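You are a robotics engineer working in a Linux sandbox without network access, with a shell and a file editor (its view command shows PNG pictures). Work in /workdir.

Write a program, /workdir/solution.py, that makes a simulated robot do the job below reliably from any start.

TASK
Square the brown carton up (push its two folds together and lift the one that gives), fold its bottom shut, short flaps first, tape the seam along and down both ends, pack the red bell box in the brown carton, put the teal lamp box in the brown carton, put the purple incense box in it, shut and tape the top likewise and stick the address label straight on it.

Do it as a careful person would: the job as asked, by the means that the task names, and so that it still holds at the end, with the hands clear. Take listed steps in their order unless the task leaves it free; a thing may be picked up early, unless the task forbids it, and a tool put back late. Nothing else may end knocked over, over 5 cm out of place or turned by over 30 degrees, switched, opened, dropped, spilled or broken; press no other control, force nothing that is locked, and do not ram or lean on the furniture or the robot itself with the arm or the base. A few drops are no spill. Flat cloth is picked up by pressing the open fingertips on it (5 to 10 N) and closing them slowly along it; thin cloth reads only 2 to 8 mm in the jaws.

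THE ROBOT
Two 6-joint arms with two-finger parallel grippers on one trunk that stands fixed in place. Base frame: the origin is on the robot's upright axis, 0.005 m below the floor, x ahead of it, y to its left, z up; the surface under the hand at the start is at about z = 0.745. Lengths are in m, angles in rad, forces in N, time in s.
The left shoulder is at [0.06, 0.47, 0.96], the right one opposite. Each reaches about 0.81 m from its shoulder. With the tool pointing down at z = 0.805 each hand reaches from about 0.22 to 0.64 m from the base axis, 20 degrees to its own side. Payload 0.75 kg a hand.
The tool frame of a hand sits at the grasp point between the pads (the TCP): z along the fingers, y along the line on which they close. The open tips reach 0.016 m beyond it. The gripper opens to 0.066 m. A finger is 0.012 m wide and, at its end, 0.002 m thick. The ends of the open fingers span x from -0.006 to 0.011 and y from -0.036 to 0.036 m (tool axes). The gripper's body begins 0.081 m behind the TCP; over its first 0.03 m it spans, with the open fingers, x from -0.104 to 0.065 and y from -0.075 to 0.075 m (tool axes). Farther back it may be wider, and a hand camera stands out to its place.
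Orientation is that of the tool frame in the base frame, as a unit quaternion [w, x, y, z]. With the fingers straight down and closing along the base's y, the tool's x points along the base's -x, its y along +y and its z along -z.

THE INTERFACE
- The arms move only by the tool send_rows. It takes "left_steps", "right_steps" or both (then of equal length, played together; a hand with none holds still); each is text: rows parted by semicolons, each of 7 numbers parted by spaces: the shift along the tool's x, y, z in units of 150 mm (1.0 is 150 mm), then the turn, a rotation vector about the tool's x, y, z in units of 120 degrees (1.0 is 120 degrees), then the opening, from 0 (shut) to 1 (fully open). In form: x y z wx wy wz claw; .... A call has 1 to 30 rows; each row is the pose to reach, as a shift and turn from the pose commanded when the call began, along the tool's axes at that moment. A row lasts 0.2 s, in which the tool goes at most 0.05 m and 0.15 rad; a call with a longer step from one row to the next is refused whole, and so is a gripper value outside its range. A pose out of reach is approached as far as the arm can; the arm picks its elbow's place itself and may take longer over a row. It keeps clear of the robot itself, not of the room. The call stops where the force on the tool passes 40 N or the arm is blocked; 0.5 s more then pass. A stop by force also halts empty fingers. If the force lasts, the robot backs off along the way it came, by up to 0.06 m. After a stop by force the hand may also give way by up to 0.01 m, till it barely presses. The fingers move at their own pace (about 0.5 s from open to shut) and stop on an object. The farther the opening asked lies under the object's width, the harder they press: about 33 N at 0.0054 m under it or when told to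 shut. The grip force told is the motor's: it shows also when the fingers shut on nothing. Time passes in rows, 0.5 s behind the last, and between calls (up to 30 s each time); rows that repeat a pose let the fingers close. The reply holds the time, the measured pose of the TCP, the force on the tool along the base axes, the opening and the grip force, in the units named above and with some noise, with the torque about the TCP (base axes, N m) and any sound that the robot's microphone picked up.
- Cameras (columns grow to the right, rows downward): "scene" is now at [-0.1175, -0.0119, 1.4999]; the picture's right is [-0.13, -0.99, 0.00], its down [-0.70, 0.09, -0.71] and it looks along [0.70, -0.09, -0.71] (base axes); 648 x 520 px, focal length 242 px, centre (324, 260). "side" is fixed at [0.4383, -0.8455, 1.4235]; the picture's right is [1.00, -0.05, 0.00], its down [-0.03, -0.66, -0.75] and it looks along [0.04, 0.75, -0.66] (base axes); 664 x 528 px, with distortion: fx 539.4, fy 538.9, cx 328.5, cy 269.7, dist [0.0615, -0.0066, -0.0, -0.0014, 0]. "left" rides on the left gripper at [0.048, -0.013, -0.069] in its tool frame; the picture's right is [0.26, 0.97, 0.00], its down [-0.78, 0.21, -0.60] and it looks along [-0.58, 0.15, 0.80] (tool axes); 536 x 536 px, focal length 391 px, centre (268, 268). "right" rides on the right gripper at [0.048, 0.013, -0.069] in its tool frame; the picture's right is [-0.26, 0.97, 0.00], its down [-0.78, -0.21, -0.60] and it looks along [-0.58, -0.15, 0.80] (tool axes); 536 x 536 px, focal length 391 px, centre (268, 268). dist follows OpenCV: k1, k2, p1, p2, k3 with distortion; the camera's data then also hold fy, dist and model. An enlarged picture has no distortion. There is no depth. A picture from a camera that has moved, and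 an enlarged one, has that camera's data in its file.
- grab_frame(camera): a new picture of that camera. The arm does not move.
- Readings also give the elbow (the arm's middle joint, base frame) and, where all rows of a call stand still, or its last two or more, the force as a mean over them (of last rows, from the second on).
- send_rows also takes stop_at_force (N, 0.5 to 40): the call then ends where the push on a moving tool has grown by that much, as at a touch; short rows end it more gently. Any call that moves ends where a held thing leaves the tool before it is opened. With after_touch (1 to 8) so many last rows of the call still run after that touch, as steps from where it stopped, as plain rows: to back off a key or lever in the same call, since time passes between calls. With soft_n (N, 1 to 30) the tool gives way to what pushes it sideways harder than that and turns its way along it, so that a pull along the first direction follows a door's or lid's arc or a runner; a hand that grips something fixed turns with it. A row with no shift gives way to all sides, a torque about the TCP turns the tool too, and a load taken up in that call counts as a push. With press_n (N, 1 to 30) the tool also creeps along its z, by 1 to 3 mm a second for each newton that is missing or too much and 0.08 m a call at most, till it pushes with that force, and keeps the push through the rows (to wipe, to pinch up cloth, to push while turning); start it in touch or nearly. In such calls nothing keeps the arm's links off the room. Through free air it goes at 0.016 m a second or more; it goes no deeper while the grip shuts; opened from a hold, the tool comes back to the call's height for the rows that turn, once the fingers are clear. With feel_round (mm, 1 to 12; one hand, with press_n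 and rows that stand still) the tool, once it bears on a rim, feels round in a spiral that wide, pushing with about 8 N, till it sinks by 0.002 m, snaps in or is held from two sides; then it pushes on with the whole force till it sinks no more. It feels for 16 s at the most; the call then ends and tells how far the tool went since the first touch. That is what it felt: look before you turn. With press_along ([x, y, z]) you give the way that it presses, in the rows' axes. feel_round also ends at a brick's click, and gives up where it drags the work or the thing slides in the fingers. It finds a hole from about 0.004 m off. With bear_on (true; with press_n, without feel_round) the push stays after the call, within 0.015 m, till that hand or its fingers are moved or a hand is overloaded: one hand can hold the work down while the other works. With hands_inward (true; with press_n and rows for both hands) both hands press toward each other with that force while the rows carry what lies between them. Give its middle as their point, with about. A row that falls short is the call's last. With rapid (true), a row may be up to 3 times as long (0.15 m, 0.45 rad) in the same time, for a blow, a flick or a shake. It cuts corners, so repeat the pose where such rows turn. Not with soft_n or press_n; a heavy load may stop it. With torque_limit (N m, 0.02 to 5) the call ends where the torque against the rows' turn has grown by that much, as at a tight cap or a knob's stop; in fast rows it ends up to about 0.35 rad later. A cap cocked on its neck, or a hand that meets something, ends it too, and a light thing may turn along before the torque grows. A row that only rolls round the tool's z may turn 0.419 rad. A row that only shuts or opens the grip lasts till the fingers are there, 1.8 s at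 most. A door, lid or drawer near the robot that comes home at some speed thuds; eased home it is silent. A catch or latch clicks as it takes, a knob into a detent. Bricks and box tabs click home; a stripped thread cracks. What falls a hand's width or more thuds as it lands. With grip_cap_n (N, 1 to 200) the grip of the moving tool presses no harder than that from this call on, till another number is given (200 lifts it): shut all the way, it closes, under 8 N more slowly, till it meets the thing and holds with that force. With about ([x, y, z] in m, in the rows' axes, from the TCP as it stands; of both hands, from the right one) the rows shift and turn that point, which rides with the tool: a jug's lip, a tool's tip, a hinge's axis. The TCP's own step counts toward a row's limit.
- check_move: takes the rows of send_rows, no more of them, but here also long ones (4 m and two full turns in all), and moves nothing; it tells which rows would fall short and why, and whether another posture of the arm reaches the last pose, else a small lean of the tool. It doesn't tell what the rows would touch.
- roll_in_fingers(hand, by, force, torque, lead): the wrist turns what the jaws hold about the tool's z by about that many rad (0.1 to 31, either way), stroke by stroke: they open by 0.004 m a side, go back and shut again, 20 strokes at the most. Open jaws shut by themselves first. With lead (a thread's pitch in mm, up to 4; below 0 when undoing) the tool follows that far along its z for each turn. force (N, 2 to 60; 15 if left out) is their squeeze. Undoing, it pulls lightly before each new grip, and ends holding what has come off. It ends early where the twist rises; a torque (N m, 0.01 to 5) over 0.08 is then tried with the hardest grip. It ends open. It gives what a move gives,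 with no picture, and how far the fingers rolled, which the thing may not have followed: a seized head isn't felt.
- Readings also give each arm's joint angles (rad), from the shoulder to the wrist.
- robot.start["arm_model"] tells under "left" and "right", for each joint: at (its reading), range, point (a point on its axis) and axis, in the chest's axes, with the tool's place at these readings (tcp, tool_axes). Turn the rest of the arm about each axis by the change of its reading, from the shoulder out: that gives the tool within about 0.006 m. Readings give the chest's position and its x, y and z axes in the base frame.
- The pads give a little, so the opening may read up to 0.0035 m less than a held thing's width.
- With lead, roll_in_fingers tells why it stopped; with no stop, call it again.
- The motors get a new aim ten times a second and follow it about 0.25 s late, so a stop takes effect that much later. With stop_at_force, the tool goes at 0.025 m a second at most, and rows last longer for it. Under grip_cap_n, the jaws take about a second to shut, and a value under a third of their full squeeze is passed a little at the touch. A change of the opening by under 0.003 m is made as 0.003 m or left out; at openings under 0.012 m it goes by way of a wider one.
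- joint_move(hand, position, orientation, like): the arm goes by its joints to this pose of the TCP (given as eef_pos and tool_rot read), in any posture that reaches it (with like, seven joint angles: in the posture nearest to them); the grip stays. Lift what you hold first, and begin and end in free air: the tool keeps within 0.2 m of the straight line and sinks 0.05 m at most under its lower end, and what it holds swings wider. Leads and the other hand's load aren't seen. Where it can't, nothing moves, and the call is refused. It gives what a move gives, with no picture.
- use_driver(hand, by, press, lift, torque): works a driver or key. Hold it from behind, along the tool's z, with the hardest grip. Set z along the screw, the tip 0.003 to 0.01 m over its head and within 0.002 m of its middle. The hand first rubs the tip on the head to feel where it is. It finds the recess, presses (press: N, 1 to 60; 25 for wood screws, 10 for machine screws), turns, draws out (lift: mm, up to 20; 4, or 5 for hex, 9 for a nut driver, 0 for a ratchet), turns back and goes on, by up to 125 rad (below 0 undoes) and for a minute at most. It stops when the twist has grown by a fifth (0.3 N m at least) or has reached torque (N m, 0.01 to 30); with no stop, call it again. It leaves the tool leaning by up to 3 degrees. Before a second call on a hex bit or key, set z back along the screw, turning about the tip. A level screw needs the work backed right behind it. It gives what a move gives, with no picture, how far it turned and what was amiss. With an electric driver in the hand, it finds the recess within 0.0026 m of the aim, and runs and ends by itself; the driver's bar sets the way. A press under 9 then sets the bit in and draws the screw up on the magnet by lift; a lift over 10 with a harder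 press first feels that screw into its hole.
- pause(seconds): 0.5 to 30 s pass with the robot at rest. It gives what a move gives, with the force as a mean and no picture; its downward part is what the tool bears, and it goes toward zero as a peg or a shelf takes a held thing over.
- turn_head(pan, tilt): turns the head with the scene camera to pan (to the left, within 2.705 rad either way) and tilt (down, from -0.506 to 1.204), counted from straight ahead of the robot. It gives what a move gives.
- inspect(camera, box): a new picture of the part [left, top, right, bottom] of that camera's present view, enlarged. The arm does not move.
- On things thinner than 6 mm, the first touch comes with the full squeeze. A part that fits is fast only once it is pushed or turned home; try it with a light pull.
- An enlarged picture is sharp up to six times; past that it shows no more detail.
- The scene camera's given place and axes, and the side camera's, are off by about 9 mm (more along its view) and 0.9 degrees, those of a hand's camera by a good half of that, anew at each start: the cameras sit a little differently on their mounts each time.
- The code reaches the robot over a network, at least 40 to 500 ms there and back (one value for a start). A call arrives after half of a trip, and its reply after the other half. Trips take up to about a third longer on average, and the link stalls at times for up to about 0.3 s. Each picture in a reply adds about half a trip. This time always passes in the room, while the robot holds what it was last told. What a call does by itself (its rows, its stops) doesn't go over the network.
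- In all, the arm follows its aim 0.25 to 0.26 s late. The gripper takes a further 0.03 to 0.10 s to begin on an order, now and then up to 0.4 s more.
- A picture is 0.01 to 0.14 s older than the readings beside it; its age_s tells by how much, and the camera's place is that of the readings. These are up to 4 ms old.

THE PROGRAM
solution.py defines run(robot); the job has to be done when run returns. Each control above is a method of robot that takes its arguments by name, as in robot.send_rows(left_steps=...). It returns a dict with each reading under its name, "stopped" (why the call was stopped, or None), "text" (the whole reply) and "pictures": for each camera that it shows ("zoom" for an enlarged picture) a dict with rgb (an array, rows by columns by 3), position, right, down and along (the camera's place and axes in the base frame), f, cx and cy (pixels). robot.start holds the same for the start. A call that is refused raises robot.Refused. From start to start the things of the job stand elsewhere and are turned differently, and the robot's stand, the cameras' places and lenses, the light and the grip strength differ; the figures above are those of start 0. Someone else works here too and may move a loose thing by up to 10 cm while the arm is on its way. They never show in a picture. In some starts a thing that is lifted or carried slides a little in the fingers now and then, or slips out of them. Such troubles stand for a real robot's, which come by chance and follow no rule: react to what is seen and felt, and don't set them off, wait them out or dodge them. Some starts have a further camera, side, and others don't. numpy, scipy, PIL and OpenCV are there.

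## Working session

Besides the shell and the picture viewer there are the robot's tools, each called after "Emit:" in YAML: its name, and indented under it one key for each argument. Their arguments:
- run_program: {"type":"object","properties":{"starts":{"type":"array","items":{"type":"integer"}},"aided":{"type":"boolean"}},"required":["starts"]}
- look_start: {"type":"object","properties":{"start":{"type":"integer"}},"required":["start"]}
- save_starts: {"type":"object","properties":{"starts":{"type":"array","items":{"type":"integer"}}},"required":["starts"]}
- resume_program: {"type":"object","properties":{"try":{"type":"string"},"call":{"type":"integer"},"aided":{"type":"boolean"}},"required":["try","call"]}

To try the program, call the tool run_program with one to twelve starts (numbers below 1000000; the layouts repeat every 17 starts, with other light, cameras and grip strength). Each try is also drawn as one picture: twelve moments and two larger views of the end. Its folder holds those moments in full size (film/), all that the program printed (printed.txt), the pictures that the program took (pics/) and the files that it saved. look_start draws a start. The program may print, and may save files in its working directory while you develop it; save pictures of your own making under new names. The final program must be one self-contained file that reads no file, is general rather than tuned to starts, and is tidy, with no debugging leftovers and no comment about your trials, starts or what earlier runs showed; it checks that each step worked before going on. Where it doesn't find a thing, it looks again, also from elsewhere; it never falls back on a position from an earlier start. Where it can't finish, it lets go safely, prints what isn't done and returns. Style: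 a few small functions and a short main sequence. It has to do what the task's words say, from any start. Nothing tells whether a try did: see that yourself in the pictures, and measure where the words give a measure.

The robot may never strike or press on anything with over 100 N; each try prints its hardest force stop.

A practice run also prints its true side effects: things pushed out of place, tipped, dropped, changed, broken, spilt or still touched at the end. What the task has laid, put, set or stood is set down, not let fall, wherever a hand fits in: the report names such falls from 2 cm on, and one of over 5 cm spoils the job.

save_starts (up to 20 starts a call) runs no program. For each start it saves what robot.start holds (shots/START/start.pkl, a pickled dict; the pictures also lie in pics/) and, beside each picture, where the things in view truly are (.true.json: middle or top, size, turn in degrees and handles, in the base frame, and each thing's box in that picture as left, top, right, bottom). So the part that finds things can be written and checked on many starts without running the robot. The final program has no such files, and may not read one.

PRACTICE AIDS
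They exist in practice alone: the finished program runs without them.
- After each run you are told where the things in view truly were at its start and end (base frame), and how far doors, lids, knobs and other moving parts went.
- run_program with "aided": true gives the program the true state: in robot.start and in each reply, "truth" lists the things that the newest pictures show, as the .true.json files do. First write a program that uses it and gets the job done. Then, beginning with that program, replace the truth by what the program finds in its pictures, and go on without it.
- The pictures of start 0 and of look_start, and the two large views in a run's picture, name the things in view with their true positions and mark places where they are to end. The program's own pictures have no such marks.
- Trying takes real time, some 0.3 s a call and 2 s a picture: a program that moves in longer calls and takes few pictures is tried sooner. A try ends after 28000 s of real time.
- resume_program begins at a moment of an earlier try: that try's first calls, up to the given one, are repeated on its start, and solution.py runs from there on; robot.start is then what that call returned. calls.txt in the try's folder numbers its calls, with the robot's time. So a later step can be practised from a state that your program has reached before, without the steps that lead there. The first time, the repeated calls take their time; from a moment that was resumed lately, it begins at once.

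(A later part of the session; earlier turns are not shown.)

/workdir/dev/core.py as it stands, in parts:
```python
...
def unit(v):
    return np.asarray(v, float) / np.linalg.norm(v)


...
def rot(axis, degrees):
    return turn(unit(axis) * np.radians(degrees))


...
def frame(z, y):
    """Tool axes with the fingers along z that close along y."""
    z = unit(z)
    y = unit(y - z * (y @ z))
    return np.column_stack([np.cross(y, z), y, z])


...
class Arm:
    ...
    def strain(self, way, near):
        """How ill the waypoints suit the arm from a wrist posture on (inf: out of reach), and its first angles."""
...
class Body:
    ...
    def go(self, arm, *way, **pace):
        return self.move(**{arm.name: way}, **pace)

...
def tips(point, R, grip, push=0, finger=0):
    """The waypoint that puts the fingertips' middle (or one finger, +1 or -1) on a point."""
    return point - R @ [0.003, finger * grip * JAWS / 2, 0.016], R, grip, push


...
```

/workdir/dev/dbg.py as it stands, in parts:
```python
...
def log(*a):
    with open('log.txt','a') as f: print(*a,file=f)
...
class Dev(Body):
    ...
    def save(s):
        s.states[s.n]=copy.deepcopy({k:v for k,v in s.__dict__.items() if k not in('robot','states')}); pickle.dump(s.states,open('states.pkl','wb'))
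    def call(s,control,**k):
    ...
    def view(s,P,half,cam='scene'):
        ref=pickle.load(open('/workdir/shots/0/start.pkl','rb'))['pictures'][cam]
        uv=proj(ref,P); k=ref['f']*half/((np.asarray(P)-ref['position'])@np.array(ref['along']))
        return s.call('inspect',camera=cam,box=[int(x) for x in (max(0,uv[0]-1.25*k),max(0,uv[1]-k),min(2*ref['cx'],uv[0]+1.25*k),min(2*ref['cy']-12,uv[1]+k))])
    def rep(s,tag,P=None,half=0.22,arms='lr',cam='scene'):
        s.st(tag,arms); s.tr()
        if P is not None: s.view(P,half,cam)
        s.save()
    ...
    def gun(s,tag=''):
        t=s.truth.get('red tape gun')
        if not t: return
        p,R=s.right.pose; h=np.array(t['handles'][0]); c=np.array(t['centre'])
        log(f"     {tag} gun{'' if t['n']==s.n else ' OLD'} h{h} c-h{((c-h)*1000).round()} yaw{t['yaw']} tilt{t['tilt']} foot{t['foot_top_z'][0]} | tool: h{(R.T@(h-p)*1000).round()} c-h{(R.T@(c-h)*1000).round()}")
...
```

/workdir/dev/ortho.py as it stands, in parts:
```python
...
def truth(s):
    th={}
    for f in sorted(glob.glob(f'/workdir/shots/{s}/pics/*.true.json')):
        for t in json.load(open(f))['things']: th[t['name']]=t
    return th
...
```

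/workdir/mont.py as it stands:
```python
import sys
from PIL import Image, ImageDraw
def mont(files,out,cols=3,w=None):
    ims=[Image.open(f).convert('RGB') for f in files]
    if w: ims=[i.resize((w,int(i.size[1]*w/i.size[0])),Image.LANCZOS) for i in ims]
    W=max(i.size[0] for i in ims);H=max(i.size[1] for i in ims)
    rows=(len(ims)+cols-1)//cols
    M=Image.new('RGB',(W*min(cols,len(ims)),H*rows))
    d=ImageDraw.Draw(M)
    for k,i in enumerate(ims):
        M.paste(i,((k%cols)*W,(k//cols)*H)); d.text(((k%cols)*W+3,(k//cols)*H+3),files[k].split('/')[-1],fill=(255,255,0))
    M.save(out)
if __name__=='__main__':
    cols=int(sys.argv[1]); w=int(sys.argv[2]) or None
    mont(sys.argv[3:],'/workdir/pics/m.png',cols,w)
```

View /workdir/pics/m.png

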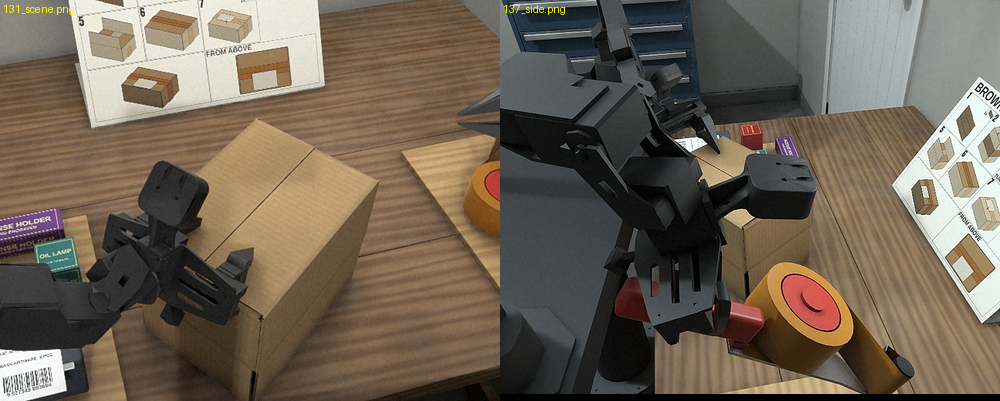

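```bash
cd /workdir && cat dev/core.py
```

```text
import numpy as np
import cv2
from scipy.optimize import least_squares
from scipy.spatial.transform import Rotation

X, Y, Z = np.eye(3)


class Failed(Exception):
    """A step of the job could not be done."""


# ---------------------------------------------------------------- geometry

def unit(v):
    return np.asarray(v, float) / np.linalg.norm(v)


def turn(vector):
    return Rotation.from_rotvec(vector).as_matrix()


def rot(axis, degrees):
    return turn(unit(axis) * np.radians(degrees))


def rotvec(R):
    return Rotation.from_matrix(R).as_rotvec()


def frame(z, y):
    """Tool axes with the fingers along z that close along y."""
    z = unit(z)
    y = unit(y - z * (y @ z))
    return np.column_stack([np.cross(y, z), y, z])


def between(a, b, step, swing):
    """Poses from a (left out) to b, at most step metres and swing radians apart."""
    spin = rotvec(a[1].T @ b[1])
    n = int(np.ceil(max(np.linalg.norm(b[0] - a[0]) / step, np.linalg.norm(spin) / swing, 1e-6)))
    return [(a[0] + k / n * (b[0] - a[0]), a[1] @ turn(k / n * spin)) for k in range(1, n + 1)]


# ---------------------------------------------------------------- arms

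UPPER, FORE, HAND = np.array([0.06, 0, 0.3]), 0.3, 0.1997
TOOL = np.array([[0, 0, 1], [0, 1, 0], [-1, 0, 0.0]])
LOWEST = np.array([-3.054, -1.815, 0.035, -3.054, -1.832, -3.054])
HIGHEST = np.array([3.054, 1.221, 3.106, 3.054, 2.199, 3.054])
JAWS = 0.066
NEAREST, FARTHEST = 0.14, 0.596
# A joint comes to rest off its command by its sag (linear in the levers of elbow,
# wrist, hand and camera) and by its friction, which grows with that sag.
SAG = np.array([[0, 0, 0, 0], [0.0334, -0.0033, 0.0276, -0.0035], [0, -0.0027, 0.028, -0.0077],
                [0, 0, 0.0728, 0.0118], [0, 0, 0.0233, 0.0118], [0, 0, 0, 0.025]])
BIAS = np.array([0, 0.0078, -0.0025, 0, 0, 0])
FRICTION = np.array([0.0028, 0.0107, 0.0053, 0.0032, 0.0043, 0.0038])
LOAD_FRICTION = np.array([0, 0.593, 0.384, 0, 0, 0])
STIFFNESS = np.array([170, 170, 300, 60, 150, 18.0])


class Arm:
    """One arm: its true pose, and the commands that bring it to a true pose."""

    def __init__(self, name, reply):
        self.name = name
        self.side = 1 if name == "left" else -1
        self.shoulder = np.array([0.06, 0.47 * self.side, 0.96])
        self.signs = np.array([-self.side, 1, 1, -self.side, 1, -self.side])
        self.offsets = np.zeros(6)
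        self.mount = np.zeros(6)
        self.weight = 0.0
        self.grip = min(1.0, reply[name + "_width"] / JAWS)
        self.read(reply)
        self.halt()

    def read(self, reply):
        w, x, y, z = reply[self.name + "_tool_rot"]
        self.told = np.array(reply[self.name + "_eef_pos"]), Rotation.from_quat([x, y, z, w]).as_matrix()
        angles = np.delete(reply[self.name + "_joint angles"], 2) * self.signs
        self.q = self.angles(*self.told, angles)
        self.width = reply[self.name + "_width"]
        self.force = np.array(reply[self.name + "_wrist_force"])

    def halt(self):
        self.aim, self.goal, self.heading = self.told, self.pose, np.zeros(6)
        self.push = np.zeros(3)

    @property
    def pose(self):
        return self.chain(self.q + self.offsets)[:2]

    def chain(self, q):
        """Tool place and axes, and each joint's axis and place, at joint angles q."""
        waist = turn(q[0] * Z)
        elbow = self.shoulder + waist @ turn(q[1] * Y) @ UPPER
        fore = waist @ turn((q[1] + q[2] - np.pi / 2) * Y)
        wrist = elbow + FORE * fore[:, 0]
        rolled = fore @ turn(q[3] * X)
        hand = rolled @ turn(q[4] * Y) @ turn(q[5] * X)
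        axes = np.array([Z, waist[:, 1], waist[:, 1], fore[:, 0], rolled[:, 1], hand[:, 0]])
        places = np.array([self.shoulder, self.shoulder, elbow, wrist, wrist, wrist])
        return wrist + HAND * hand[:, 0], hand @ TOOL, axes, places

    def reach(self, p, R):
        return np.linalg.norm(p - HAND * R[:, 2] - self.shoulder)

    def angles(self, p, R, near):
        """The joint angles of a tool pose, in the wrist posture closest to near."""
        wrist = p - HAND * R[:, 2] - self.shoulder
        upper, bend = np.linalg.norm(UPPER), np.arctan2(UPPER[0], UPPER[2])
        far = min(np.linalg.norm(wrist), upper + FORE - 1e-6)
        waist = np.arctan2(wrist[1], wrist[0])
        lift = np.arctan2(np.hypot(*wrist[:2]), wrist[2]) - bend
        lift -= np.arccos((upper ** 2 + far ** 2 - FORE ** 2) / (2 * upper * far))
        elbow = np.pi + bend - np.arccos((upper ** 2 + FORE ** 2 - far ** 2) / (2 * upper * FORE))
        M = (turn(waist * Z) @ turn((lift + elbow - np.pi / 2) * Y)).T @ R @ TOOL.T
        one = np.array([np.arctan2(M[1, 0], -M[2, 0]), np.arccos(np.clip(M[0, 0], -1, 1)),
                        np.arctan2(M[0, 1], M[0, 2])])
        other = one * [1, -1, 1] - np.pi * np.sign(one) * [1, 0, 1]
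        return np.r_[waist, lift, elbow, min(one, other, key=lambda w: np.abs(w - near[3:]).sum())]

    def strain(self, way, near):
        """How ill the waypoints suit the arm from a wrist posture on (inf: out of reach), and its first angles."""
        poses = [way[0][:2]] + [pose for a, b in zip(way, way[1:]) for pose in between(a, b, 0.03, 0.15)]
        angles = [self.angles(*poses[0], near)]
        for pose in poses:
            angles.append(self.angles(*pose, angles[-1]))
        motors = np.array(angles) - self.offsets
        room = min((motors - LOWEST).min(), (HIGHEST - motors).min())
        if room < 0.05 or not all(NEAREST < self.reach(*pose) < FARTHEST for pose in poses):
            return np.inf, angles[0]
        return np.abs(angles[0] - self.q)[3:].max() + 10 * max(0, 0.2 - room), angles[0]

    def posture(self, way):
        """The least strain of the waypoints in either wrist posture, and the angles to begin with."""
        q = self.angles(*way[0][:2], self.q)
        flipped = q * [1, 1, 1, 1, -1, 1] - np.pi * np.sign(q) * [0, 0, 0, 1, 0, 1]
        return min(self.strain(way, q), self.strain(way, flipped), key=lambda found: found[0])

    def command(self, q, push):
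        """The pose to ask for so that the true joints reach q and the tool pushes with push."""
        p, R, axes, places = self.chain(q)
        spots = np.array([places[2], places[3], places[3] + 0.1 * R[:, 2]])
        arms = np.concatenate([spots[None] - places[:, None], np.tile(-0.1 * R[:, 0], (6, 1, 1))], axis=1)
        sag = (SAG * np.cross(arms, axes[:, None])[..., 2]).sum(axis=1)
        effort = np.cross(axes, p - places) @ (push + self.weight * Z) / STIFFNESS
        friction = FRICTION + LOAD_FRICTION * np.abs(sag)
        return self.chain(q - self.offsets - sag - BIAS + effort + self.heading * friction)[:2]

    def commands(self, path):
        """The commands for a path of (true pose, opening, push)."""
        q = self.angles(*self.goal, self.q)
        out = []
        for pose, grip, push in path:
            before, q = q, self.angles(*pose, q)
            motors = q - self.offsets
            if not NEAREST < self.reach(*pose) < FARTHEST or (motors < LOWEST).any() or (motors > HIGHEST).any():
                raise Failed(f"the {self.name} hand cannot reach {pose[0].round(3)} {self.reach(*pose):.3f} {motors.round(2)}")
            self.heading = np.clip(self.heading + (q - before) / 0.002, -1, 1)
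            out.append((self.command(q, push), grip))
        return out


class Body:
    """The robot with both arms."""

    def __init__(self, robot):
        self.robot = robot
        self.left, self.right = Arm("left", robot.start), Arm("right", robot.start)

    def call(self, control, **arguments):
        reply = getattr(self.robot, control)(**arguments)
        if "left_eef_pos" in reply:
            self.left.read(reply)
            self.right.read(reply)
        return reply

    def jump(self, arm, p, R, near=np.zeros(6)):
        """Go through free air by the joints."""
        q = arm.angles(p, R, near) - arm.offsets
        aim = arm.chain(q)[:2]
        x, y, z, w = Rotation.from_matrix(aim[1]).as_quat().tolist()
        reply = self.call("joint_move", hand=arm.name, position=aim[0].tolist(), orientation=[w, x, y, z],
                          like=np.insert(q * arm.signs, 2, 0).tolist())
        arm.halt()
        if reply["stopped"]:
            raise Failed(f"the {arm.name} arm met something on its way")
        arm.aim = aim

    def begin(self, arm, way):
        """Go to the first waypoint, in a posture from which the arm can follow the others."""
        strain, q = arm.posture(way)
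        if strain == np.inf:
            raise Failed(f"the {arm.name} hand cannot reach its work")
        self.jump(arm, *way[0][:2], q)

    def move(self, left=(), right=(), step=0.025, swing=0.1):
        """Lead the hands together through their waypoints; False if the robot stopped short.

        A waypoint is (place, axes[, opening[, push]]).
        """
        ways = {arm: way for arm, way in ((self.left, left), (self.right, right)) if way}
        paths = {arm: [(arm.goal, arm.grip, arm.push)] for arm in ways}
        for i in range(max(map(len, ways.values()))):
            ends = {arm: way[min(i, len(way) - 1)] for arm, way in ways.items()}
            n = max(len(between(paths[arm][-1][0], end, step, swing)) for arm, end in ends.items())
            for arm, end in ends.items():
                (p, R), grip, push = paths[arm][-1]
                grip, more = end[2] if len(end) > 2 else grip, (end[3] if len(end) > 3 else 0) - push
                spin = rotvec(R.T @ end[1])
                paths[arm] += [((p + a * (end[0] - p), R @ turn(a * spin)), grip, push + a * more)
                               for a in np.arange(1, n + 1) / n]
        rows = self.close_rows({arm: arm.commands(path[1:]) for arm, path in paths.items()})
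        for first in range(0, len(rows), 30):
            if not self.send(rows[first:first + 30]):
                return False
        for arm, path in paths.items():
            arm.goal, arm.grip, arm.push = path[-1]
        return True

    @staticmethod
    def close_rows(commands):
        """The hands' commands as common rows, none longer than the robot takes."""
        rows, last = [], {arm: arm.aim for arm in commands}
        for aims in zip(*commands.values()):
            aims = dict(zip(commands, aims))
            parts = {arm: between(last[arm], aims[arm][0], 0.048, 0.145) for arm in aims}
            for k in range(max(map(len, parts.values()))):
                rows.append({arm: (part[min(k, len(part) - 1)], aims[arm][1]) for arm, part in parts.items()})
            last = {arm: aims[arm][0] for arm in aims}
        return rows

    def send(self, rows):
        steps = {}
        for arm in rows[0]:
            p0, R0 = arm.aim
            numbers = [np.r_[R0.T @ (p - p0) / 0.15, np.degrees(rotvec(R0.T @ R)) / 120, grip]
                       for (p, R), grip in (row[arm] for row in rows)]
            steps[arm.name + "_steps"] = ";".join(" ".join(f"{x:.5f}" for x in row) for row in numbers)
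        reply = self.call("send_rows", **steps)
        for arm, (aim, grip) in rows[-1].items():
            arm.aim, arm.grip = aim, grip
            if reply["stopped"]:
                arm.halt()
            elif f"{arm.name} hand out of reach" in reply["text"] and f"row {len(rows)}:" in reply["text"]:
                arm.aim = arm.command(arm.q + arm.offsets, np.zeros(3))
        return not reply["stopped"]

    def go(self, arm, *way, **pace):
        return self.move(**{arm.name: way}, **pace)

    def open(self, arm, grip):
        return self.send([{arm: (arm.aim, grip)}])


def tips(point, R, grip, push=0, finger=0):
    """The waypoint that puts the fingertips' middle (or one finger, +1 or -1) on a point."""
    return point - R @ [0.003, finger * grip * JAWS / 2, 0.016], R, grip, push


def raised(waypoint, height):
    return (waypoint[0] + height * Z, *waypoint[1:3])
```

```bash
cd /workdir && cat dev/dbg.py && cat solution.py && cat dev/dry.py && cat show.sh && ls runs | tail -5
```

```text
"""Practice-only wrapper: logs, truth, saved pictures, resumable state."""
import pickle, json, os, copy
import numpy as np
from core import *
import core
np.set_printoptions(precision=4, suppress=True, linewidth=200)
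def log(*a):
    with open('log.txt','a') as f: print(*a,file=f)
OFF0={'left':np.radians([-.06,-.11,-.33,-.38,.57,-4.43]),'right':np.radians([-1.44,-.25,-.01,3.52,1.35,-.77])}
def proj(pic,P):
    d=np.asarray(P,float)-np.array(pic['position']); z=d@np.array(pic['along'])
    return np.stack([pic['cx']+pic['f']*(d@np.array(pic['right']))/z,pic['cy']+pic['f']*(d@np.array(pic['down']))/z],-1)
class Dev(Body):
    def __init__(s,robot,state=None):
        s.n=0; s.truth={}; s.states={}; s.robot=robot
        if state and os.path.exists(f'/workdir/runs/{state[0]}/states.pkl'):
            s.states={k:v for k,v in pickle.load(open(f'/workdir/runs/{state[0]}/states.pkl','rb')).items() if k<=state[1]}
            s.__dict__.update(copy.deepcopy(s.states[state[1]]))
        elif state:
            h=[h for h in pickle.load(open(f'/workdir/runs/{state[0]}/hist.pkl','rb')) if h['n']<=state[1]][-1]
            s.n=state[1]; s.truth=h['truth']; s.left,s.right=Arm('left',h['last']),Arm('right',h['last'])
            for a in (s.left,s.right): a.offsets=OFF0[a.name]; a.halt(); a.aim=tuple(h['cmd'][a.name][:2]); a.grip=h['cmd'][a.name][2]
        else:
            Body.__init__(s,robot); s.keep(robot.start)
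            for a in (s.left,s.right): a.offsets=OFF0[a.name]; a.halt()
    def keep(s,r):
        for t in r.get('truth') or []: s.truth[t['name']]=dict(t,n=s.n)
    def save(s):
        s.states[s.n]=copy.deepcopy({k:v for k,v in s.__dict__.items() if k not in('robot','states')}); pickle.dump(s.states,open('states.pkl','wb'))
    def call(s,control,**k):
        s.save(); s.n+=1
        r=Body.call(s,control,**k); s.keep(r)
        extra=[l for l in r['text'].split('\n') if not l.startswith(('left_','right_','chest','head pan','time_s','left joints allow','right joints allow','taken','stops so far','stopped in')) and 'of its own' not in l]
        if extra or r['stopped']: log(f'[{s.n}] {control}:',r['stopped'],extra)
        for cam,p in (r.get('pictures') or {}).items():
            os.makedirs('p',exist_ok=True); name=f"p/{s.n:03d}_{k.get('camera',cam)}"
            cv2.imwrite(name+'.png',p['rgb'][...,::-1]); json.dump({a:(v.tolist() if hasattr(v,'tolist') else v) for a,v in p.items() if a!='rgb'},open(name+'.json','w'))
        return r
    def st(s,tag='',arms='lr'):
        o=f'[{s.n}] {tag}'
        for a in (s.left,s.right):
            if a.name[0] in arms: o+=f" | {a.name[0]} {a.pose[0].round(3)} e{((a.pose[0]-a.goal[0])*1000).round().astype(int)} a{np.degrees(np.linalg.norm(rotvec(a.pose[1]@a.goal[1].T))):.1f} F{a.force.round().astype(int)} w{a.width*1000:.1f} r{a.reach(*a.pose):.2f}"
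        log(o)
    def tr(s,tag=''):
        o=f'     {tag} '
        for n,t in sorted(s.truth.items()):
            if t['n']<s.n: continue
            if n=='brown carton': o+=f"carton {t['centre']} yaw{t['yaw']} tilt{t['tilt']} "
            elif 'now' in t and (abs(t['now'])>=1) and 'back wall' not in n: o+=''.join(w[0] for w in n.split()[2:])+f"={t['now']:.0f} "
        log(o)
    def view(s,P,half,cam='scene'):
        ref=pickle.load(open('/workdir/shots/0/start.pkl','rb'))['pictures'][cam]
        uv=proj(ref,P); k=ref['f']*half/((np.asarray(P)-ref['position'])@np.array(ref['along']))
        return s.call('inspect',camera=cam,box=[int(x) for x in (max(0,uv[0]-1.25*k),max(0,uv[1]-k),min(2*ref['cx'],uv[0]+1.25*k),min(2*ref['cy']-12,uv[1]+k))])
    def rep(s,tag,P=None,half=0.22,arms='lr',cam='scene'):
        s.st(tag,arms); s.tr()
        if P is not None: s.view(P,half,cam)
        s.save()
    def box(s):
        T=s.truth; t=T['brown carton']; u=rot(Z,t['yaw'])@X; v=np.cross(Z,u)
        if (np.array(T['brown carton back wall']['centre'])-t['centre'])@v<0: v=-v
        return np.array(t['centre'])+0.0867*v+0.0505*Z,u,np.cross(Z,u)
    def gun(s,tag=''):
        t=s.truth.get('red tape gun')
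        if not t: return
        p,R=s.right.pose; h=np.array(t['handles'][0]); c=np.array(t['centre'])
        log(f"     {tag} gun{'' if t['n']==s.n else ' OLD'} h{h} c-h{((c-h)*1000).round()} yaw{t['yaw']} tilt{t['tilt']} foot{t['foot_top_z'][0]} | tool: h{(R.T@(h-p)*1000).round()} c-h{(R.T@(c-h)*1000).round()}")
def aimed(d,pitch):
    s=np.cross(Z,d); return rot(s,pitch)@frame(d,s)
import sys; sys.path.insert(0,'/workdir/dev')
from dbg import *
def run(robot):
    b=Dev(robot,('037_start0',118)); l,r=b.left,b.right
    V=np.array([0.38,-0.15,0.95])
    b.go(r,(r.goal[0]-0.1*Y+0.05*Z,r.goal[1]))
    def way(az,C,a,d,g,up=0):
        u=rot(Z,az)@X; v=np.cross(Z,u); Q=rot(-u,a)
        return tips(C-0.0867*v-d*u+Q@(0.062*Z)+up*Z,Q@aimed(u,15),g)
    C0=np.array([0.369,-0.132,0.932]); C=np.array([0.39,-0.155,0.932])
    C0=np.array([0.366,-0.131,0.932])
    A=[raised(way(-86,C0,0,0.17,0.5),0.1),way(-86,C0,0,0.15,0.5),way(-86,C0,0,0.09,0.5)]
    B=[way(-86,C0,a,0.09,0) for a in range(10,81,10)]+[way(-86+41*k,C0+k*(C-C0),75,0.09,0) for k in np.linspace(0,1,6)]
    b.go(l,(l.goal[0]+0.08*Z+0.1*Y,l.goal[1])); b.begin(l,A+B); b.go(l,*A,step=0.015); b.open(l,0); b.go(l,*B,step=0.006)
    b.go(l,way(-45,C,60,0.09,0),way(-45,C,46,0.09,0),step=0.008); b.open(l,0.4); b.go(l,way(-45,C,46,0.16,0.4)); b.rep('free')
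    u=rot(Z,-45)@X; v=np.cross(Z,u)
    R=aimed(u,24)
    A=[tips(C-0.16*u+0.1*Z,R,1),tips(C-0.065*u+0.08*Z,R,1),tips(C-0.065*u+0.004*Z,R,1,-8*Z)]
    b.begin(l,A); b.go(l,*A,step=0.01); b.rep('held',V)
    a=rot(Z,8)@X; h=np.array([0.364,-0.585,0.786])
    R=aimed(a,75); p=h+0.03*a-0.008*Z
    A=[tips(p+0.2*Z,R,0.8),tips(p,R,0.8)]
    R2=frame(rot(u,-15)@v,u); B=[tips(p+0.3*Z,R,0),tips(C+0.25*u+0.25*Z,R2,0)]
    for w in A+B: log(r.angles(*w[:2],np.zeros(6)),r.reach(*w[:2]))
    b.jump(r,*A[0][:2]); b.go(r,*A,step=0.015); b.open(r,0); b.rep('grip'); b.gun()
    b.go(r,tips(p+0.06*Z,R,0),step=0.006); b.rep('lift'); b.gun()
    b.go(r,B[0],step=0.012); b.rep('lift'); b.gun(); b.view(V,0.4,'side'); b.save()
"""Kinematic dry run of solution.py: python3 dev/dry.py [start]"""
import sys,os,shutil,runpy; sys.path.insert(0,'/workdir/dev')
import dbg
from dbg import *
os.makedirs('/tmp/dry',exist_ok=True); os.chdir('/tmp/dry'); open('log.txt','w').close()
def call(s,control,**k):
    s.n+=1; return dict(stopped=None,text='')
def send(s,rows):
    s.n+=1
    for row in rows:
        for a,(aim,g) in row.items(): a.aim,a.grip=aim,g; a.q=a.angles(*aim,a.q); a.told=aim
    return True
def jump(s,a,p,R,near=np.zeros(6)):
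    s.n+=1; a.q=a.angles(p,R,near)-a.offsets; a.told=a.chain(a.q)[:2]; a.halt(); print(s.n,'jump',a.name,a.q.round(2),round(a.reach(p,R),3))
Dev.call,Dev.send,Dev.jump,Dev.save=call,send,jump,lambda s:0
class R: start=pickle.load(open(f'/workdir/shots/{sys.argv[1] if sys.argv[1:] else 0}/start.pkl','rb'))
runpy.run_path('/workdir/solution.py')['run'](R); print('dry ok')
#!/bin/bash
cd /workdir; d=$(ls -d runs/* | tail -1); cat $d/log.txt | cut -c1-400; rm -f pics/m.png; ls $d/p >/dev/null 2>&1 && python3 mont.py ${1:-3} ${2:-520} $d/p/*.png
035_start0
036_start0
037_start0
038_start0
039_start0
```

```bash
cd /workdir && cat >> dev/dbg.py <<'EOF'
def gunpose(b):
    """gun origin and axes in the right tool frame, from the truth"""
    t=b.truth['red tape gun']; p,R=b.right.pose; h=R.T@(np.array(t['handles'][0])-p); d=R.T@(np.array(t['centre'])-t['handles'][0])
    sy=np.sign(d[1]); d[1]=0; x=unit(d); y=sy*Y
    return h,np.column_stack([x,y,np.cross(x,y)])
ROLLER=np.array([0.234,-0.033,0])
def gunway(G,point,u,t,push=0):
    """roller centre on point, gun y about u, nose swung t degrees toward +u"""
    x=-Z*np.cos(np.radians(t))+u*np.sin(np.radians(t)); y=u*np.cos(np.radians(t))+Z*np.sin(np.radians(t))
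    R=np.column_stack([x,y,np.cross(x,y)])@G[1].T
    return point-R@(G[0]+G[1]@ROLLER),R,0,push
EOF
cat > solution.py <<'EOF'
import sys; sys.path.insert(0,'/workdir/dev')
from dbg import *
def run(robot):
    b=Dev(robot,('039_start0',136)); l,r=b.left,b.right
    C=np.array([0.392,-0.155,0.932]); u=rot(Z,-45)@X; v=np.cross(Z,u)
    R2=frame(rot(u,-15)@v,u)
    w=tips(C+0.25*u+0.25*Z,R2,0)
    log(r.strain([r.goal,w],r.q))
    b.go(r,w,step=0.015); b.rep('up'); b.gun()
    V=C+0.2*u+0.1*Z
    b.view(V,0.25,'side')
    b.call('send_rows',right_steps='0 0 0 0 0 0 0;'*9+'0 0 0 0 0 0 0',grip_cap_n=8); b.rep('loose'); b.gun()
    b.call('send_rows',right_steps='0 0 0 0 0 0 0;'*4+'0 0 0 0 0 0 0',grip_cap_n=200); b.rep('tight'); b.gun()
    b.view(V,0.25,'side'); b.view(V,0.25); b.save()
EOF
python3 dev/dry.py; cat /tmp/dry/log.txt
```

```text
dry ok
(np.float64(0.06852878927418243), array([-0.3978, -0.1782,  1.6781,  0.1345,  1.4168, -0.543 ]))
[137] up | l [ 0.337 -0.1    0.949] e[2 0 4] a0.9 F[ 0 -1 16] w65.9 r0.47 | r [ 0.549 -0.342  1.203] e[-9  1 19] a2.1 F[ -3   1 -12] w21.8 r0.45
      
      gun OLD h[ 0.374 -0.589  1.095] c-h[ 75.  29. -52.] yaw9.0 tilt33 foot0.935 | tool: h[-174.   50. -265.] c-h[-34.  31.  84.]
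[139] loose | l [ 0.337 -0.1    0.949] e[2 0 4] a0.9 F[ 0 -1 16] w65.9 r0.47 | r [ 0.549 -0.342  1.203] e[-9  1 19] a2.1 F[ -3   1 -12] w21.8 r0.45
      
      gun OLD h[ 0.374 -0.589  1.095] c-h[ 75.  29. -52.] yaw9.0 tilt33 foot0.935 | tool: h[-174.   50. -265.] c-h[-34.  31.  84.]
[140] tight | l [ 0.337 -0.1    0.949] e[2 0 4] a0.9 F[ 0 -1 16] w65.9 r0.47 | r [ 0.549 -0.342  1.203] e[-9  1 19] a2.1 F[ -3   1 -12] w21.8 r0.45
      
      gun OLD h[ 0.374 -0.589  1.095] c-h[ 75.  29. -52.] yaw9.0 tilt33 foot0.935 | tool: h[-174.   50. -265.] c-h[-34.  31.  84.]
```

Emit:
resume_program:
  try: "039_start0"
  call: 136
  aided: true

```text
start 0: the program ran to its end; ended at 376 s after 6 calls; force stops 0; side effects: order gun is still touched; carton back bottom is still touched; carton front bottom is still touched; picture: runs/040_start0/film.png
truly, at the start (base frame, m): brown carton middle [0.411, -0.132, 0.747], turned -82.0 degrees; red bell box middle [0.431, 0.189, 0.794], turned -82.0 degrees; brown carton inside top [0.367, -0.138, 0.833], turned -82.0 degrees; teal lamp box middle [0.445, 0.09, 0.787], turned -82.0 degrees; purple incense box middle [0.522, 0.151, 0.775], turned -82.0 degrees; address label middle [0.3, 0.12, 0.832], turned -82.0 degrees; label feeder middle [0.325, 0.124, 0.794], turned -82.0 degrees; order board middle [0.394, 0.133, 0.751], turned -82.0 degrees; brown carton back bottom flap middle [0.342, -0.313, 0.756], turned to 0.0 degrees (shut 90.0, open 0.0); brown carton front bottom flap middle [0.318, -0.145, 0.747], turned to 0.0 degrees (shut 90.0, open 0.0); brown carton back wall middle [0.435, -0.3, 0.756], turned to 178.0 degrees (shut 90.0, open 0.0); brown carton left bottom flap middle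 [0.317, -0.11, 0.753], turned to 0.0 degrees (shut 90.0, open 0.0); brown carton left wall middle [0.406, -0.097, 0.753], turned to 2.0 degrees (shut 90.0, open 0.0); brown carton right bottom flap middle [0.351, -0.348, 0.75], turned to -0.0 degrees (shut 90.0, open 0.0); brown carton right wall middle [0.44, -0.335, 0.75], turned to 2.0 degrees (shut 90.0, open 0.0); brown carton left top flap middle [0.495, -0.085, 0.753], turned to 0.0 degrees (shut 90.0, open 0.0)
truly, at the end (base frame, m): brown carton middle [0.329, -0.214, 0.881], turned -45.0 degrees; red bell box middle [0.431, 0.189, 0.794], turned -82.0 degrees; brown carton inside top [0.391, -0.153, 0.926], turned -45.0 degrees; teal lamp box middle [0.445, 0.09, 0.787], turned -82.0 degrees; purple incense box middle [0.522, 0.152, 0.775], turned -82.0 degrees; address label middle [0.3, 0.12, 0.832], turned -82.0 degrees; brown carton left bottom flap middle [0.337, -0.101, 0.928], turned to 90.0 degrees (shut 90.0, open 0.0); brown carton left wall middle [0.308, -0.069, 0.881], turned to 87.7 degrees (shut 90.0, open 0.0); brown carton front bottom flap middle [0.36, -0.184, 0.932], turned to 90.3 degrees (shut 90.0, open 0.0); red tape gun middle [0.579, -0.348, 1.106], turned 84.0 degrees; brown carton back bottom flap middle [0.427, -0.127, 0.932], turned to 90.3 degrees (shut 90.0, open 0.0); brown carton back wall middle [0.458, -0.097, 0.881], turned to 92.3 degrees (shut 90.0, open 0.0); brown carton right bottom flap middle [0.45, -0.211, 0.924], turned to 95.7 degrees (shut 90.0, open 0.0); brown carton left top flap middle [0.309, -0.069, 0.791], turned to 1.3 degrees (shut 90.0, open 0.0); brown carton front top flap middle [0.33, -0.213, 0.787], turned to 1.2 degrees (shut 90.0, open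 0.0); brown carton back top flap middle [0.458, -0.097, 0.787], turned to 0.0 degrees (shut 90.0, open 0.0)
truly, parts that move: brown carton back bottom flap turns from 90 (shut) to 0 (open) degrees: 0 at the start, 0 to 90.3 on the way, 90.3 at the end; brown carton front bottom flap turns from 90 (shut) to 0 (open) degrees: 0 at the start, 0 to 90.3 on the way, 90.3 at the end; brown carton back wall turns from 90 (shut) to 0 (open) degrees: 178 at the start, 92.2 to 178 on the way, 92.3 at the end; brown carton left bottom flap turns from 90 (shut) to 0 (open) degrees: 0 at the start, 0 to 105.8 on the way, 90 at the end; brown carton left wall turns from 90 (shut) to 0 (open) degrees: 2 at the start, 2 to 87.8 on the way, 87.7 at the end; brown carton right bottom flap turns from 90 (shut) to 0 (open) degrees: -0 at the start, -0 to 95.9 on the way, 95.7 at the end; brown carton right wall turns from 90 (shut) to 0 (open) degrees: 2 at the start, 2 to 87.8 on the way, 87.8 at the end; brown carton left top flap turns from 90 (shut) to 0 (open) degrees: 0 at the start, 0 to 1.3 on the way, 1.3 at the end
```

```bash
cd /workdir && ./show.sh 3 520
```

```text
(np.float64(0.06852878927418243), array([-0.3978, -0.1782,  1.6781,  0.1345,  1.4168, -0.543 ]))
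[137] up | l [ 0.337 -0.1    0.95 ] e[2 0 4] a0.9 F[ 0 -2 16] w65.9 r0.47 | r [ 0.557 -0.343  1.173] e[  0   1 -10] a1.5 F[17 -2  0] w21.8 r0.45
      carton [0.329, -0.214, 0.881] yaw-45.0 tilt90 bbf=90 fbf=90 ftf=1 lbf=90 ltf=1 lw=88 rbf=96 
      gun h[ 0.556 -0.35   1.195] c-h[ 45.  23. -81.] yaw47.0 tilt121 foot0.967 | tool: h[ 19.   4. -12.] c-h[-64.  17.  69.]
[139] loose | l [ 0.337 -0.1    0.95 ] e[2 0 4] a0.9 F[ 0 -3 16] w65.9 r0.47 | r [ 0.558 -0.342  1.174] e[ 0  1 -9] a1.2 F[15  0 -1] w21.8 r0.45
      carton [0.329, -0.214, 0.881] yaw-45.0 tilt90 bbf=90 fbf=90 ftf=1 lbf=90 ltf=1 lw=88 rbf=96 
      gun h[ 0.566 -0.339  1.2  ] c-h[ 13.  -9. -93.] yaw79.0 tilt92 foot0.951 | tool: h[27.  3.  1.] c-h[-88.  17.  28.]
[140] tight | l [ 0.337 -0.1    0.95 ] e[2 0 4] a0.9 F[ 0 -1 16] w65.9 r0.47 | r [ 0.558 -0.342  1.174] e[ 0  1 -9] a1.4 F[12  0 -3] w21.8 r0.45
      carton [0.329, -0.214, 0.881] yaw-45.0 tilt90 bbf=90 fbf=90 ftf=1 lbf=90 ltf=1 lw=88 rbf=96 
      gun h[ 0.566 -0.34   1.2  ] c-h[ 13.  -8. -94.] yaw84.0 tilt92 foot0.951 | tool: h[27.  4.  0.] c-h[-89.  17.  29.]
```

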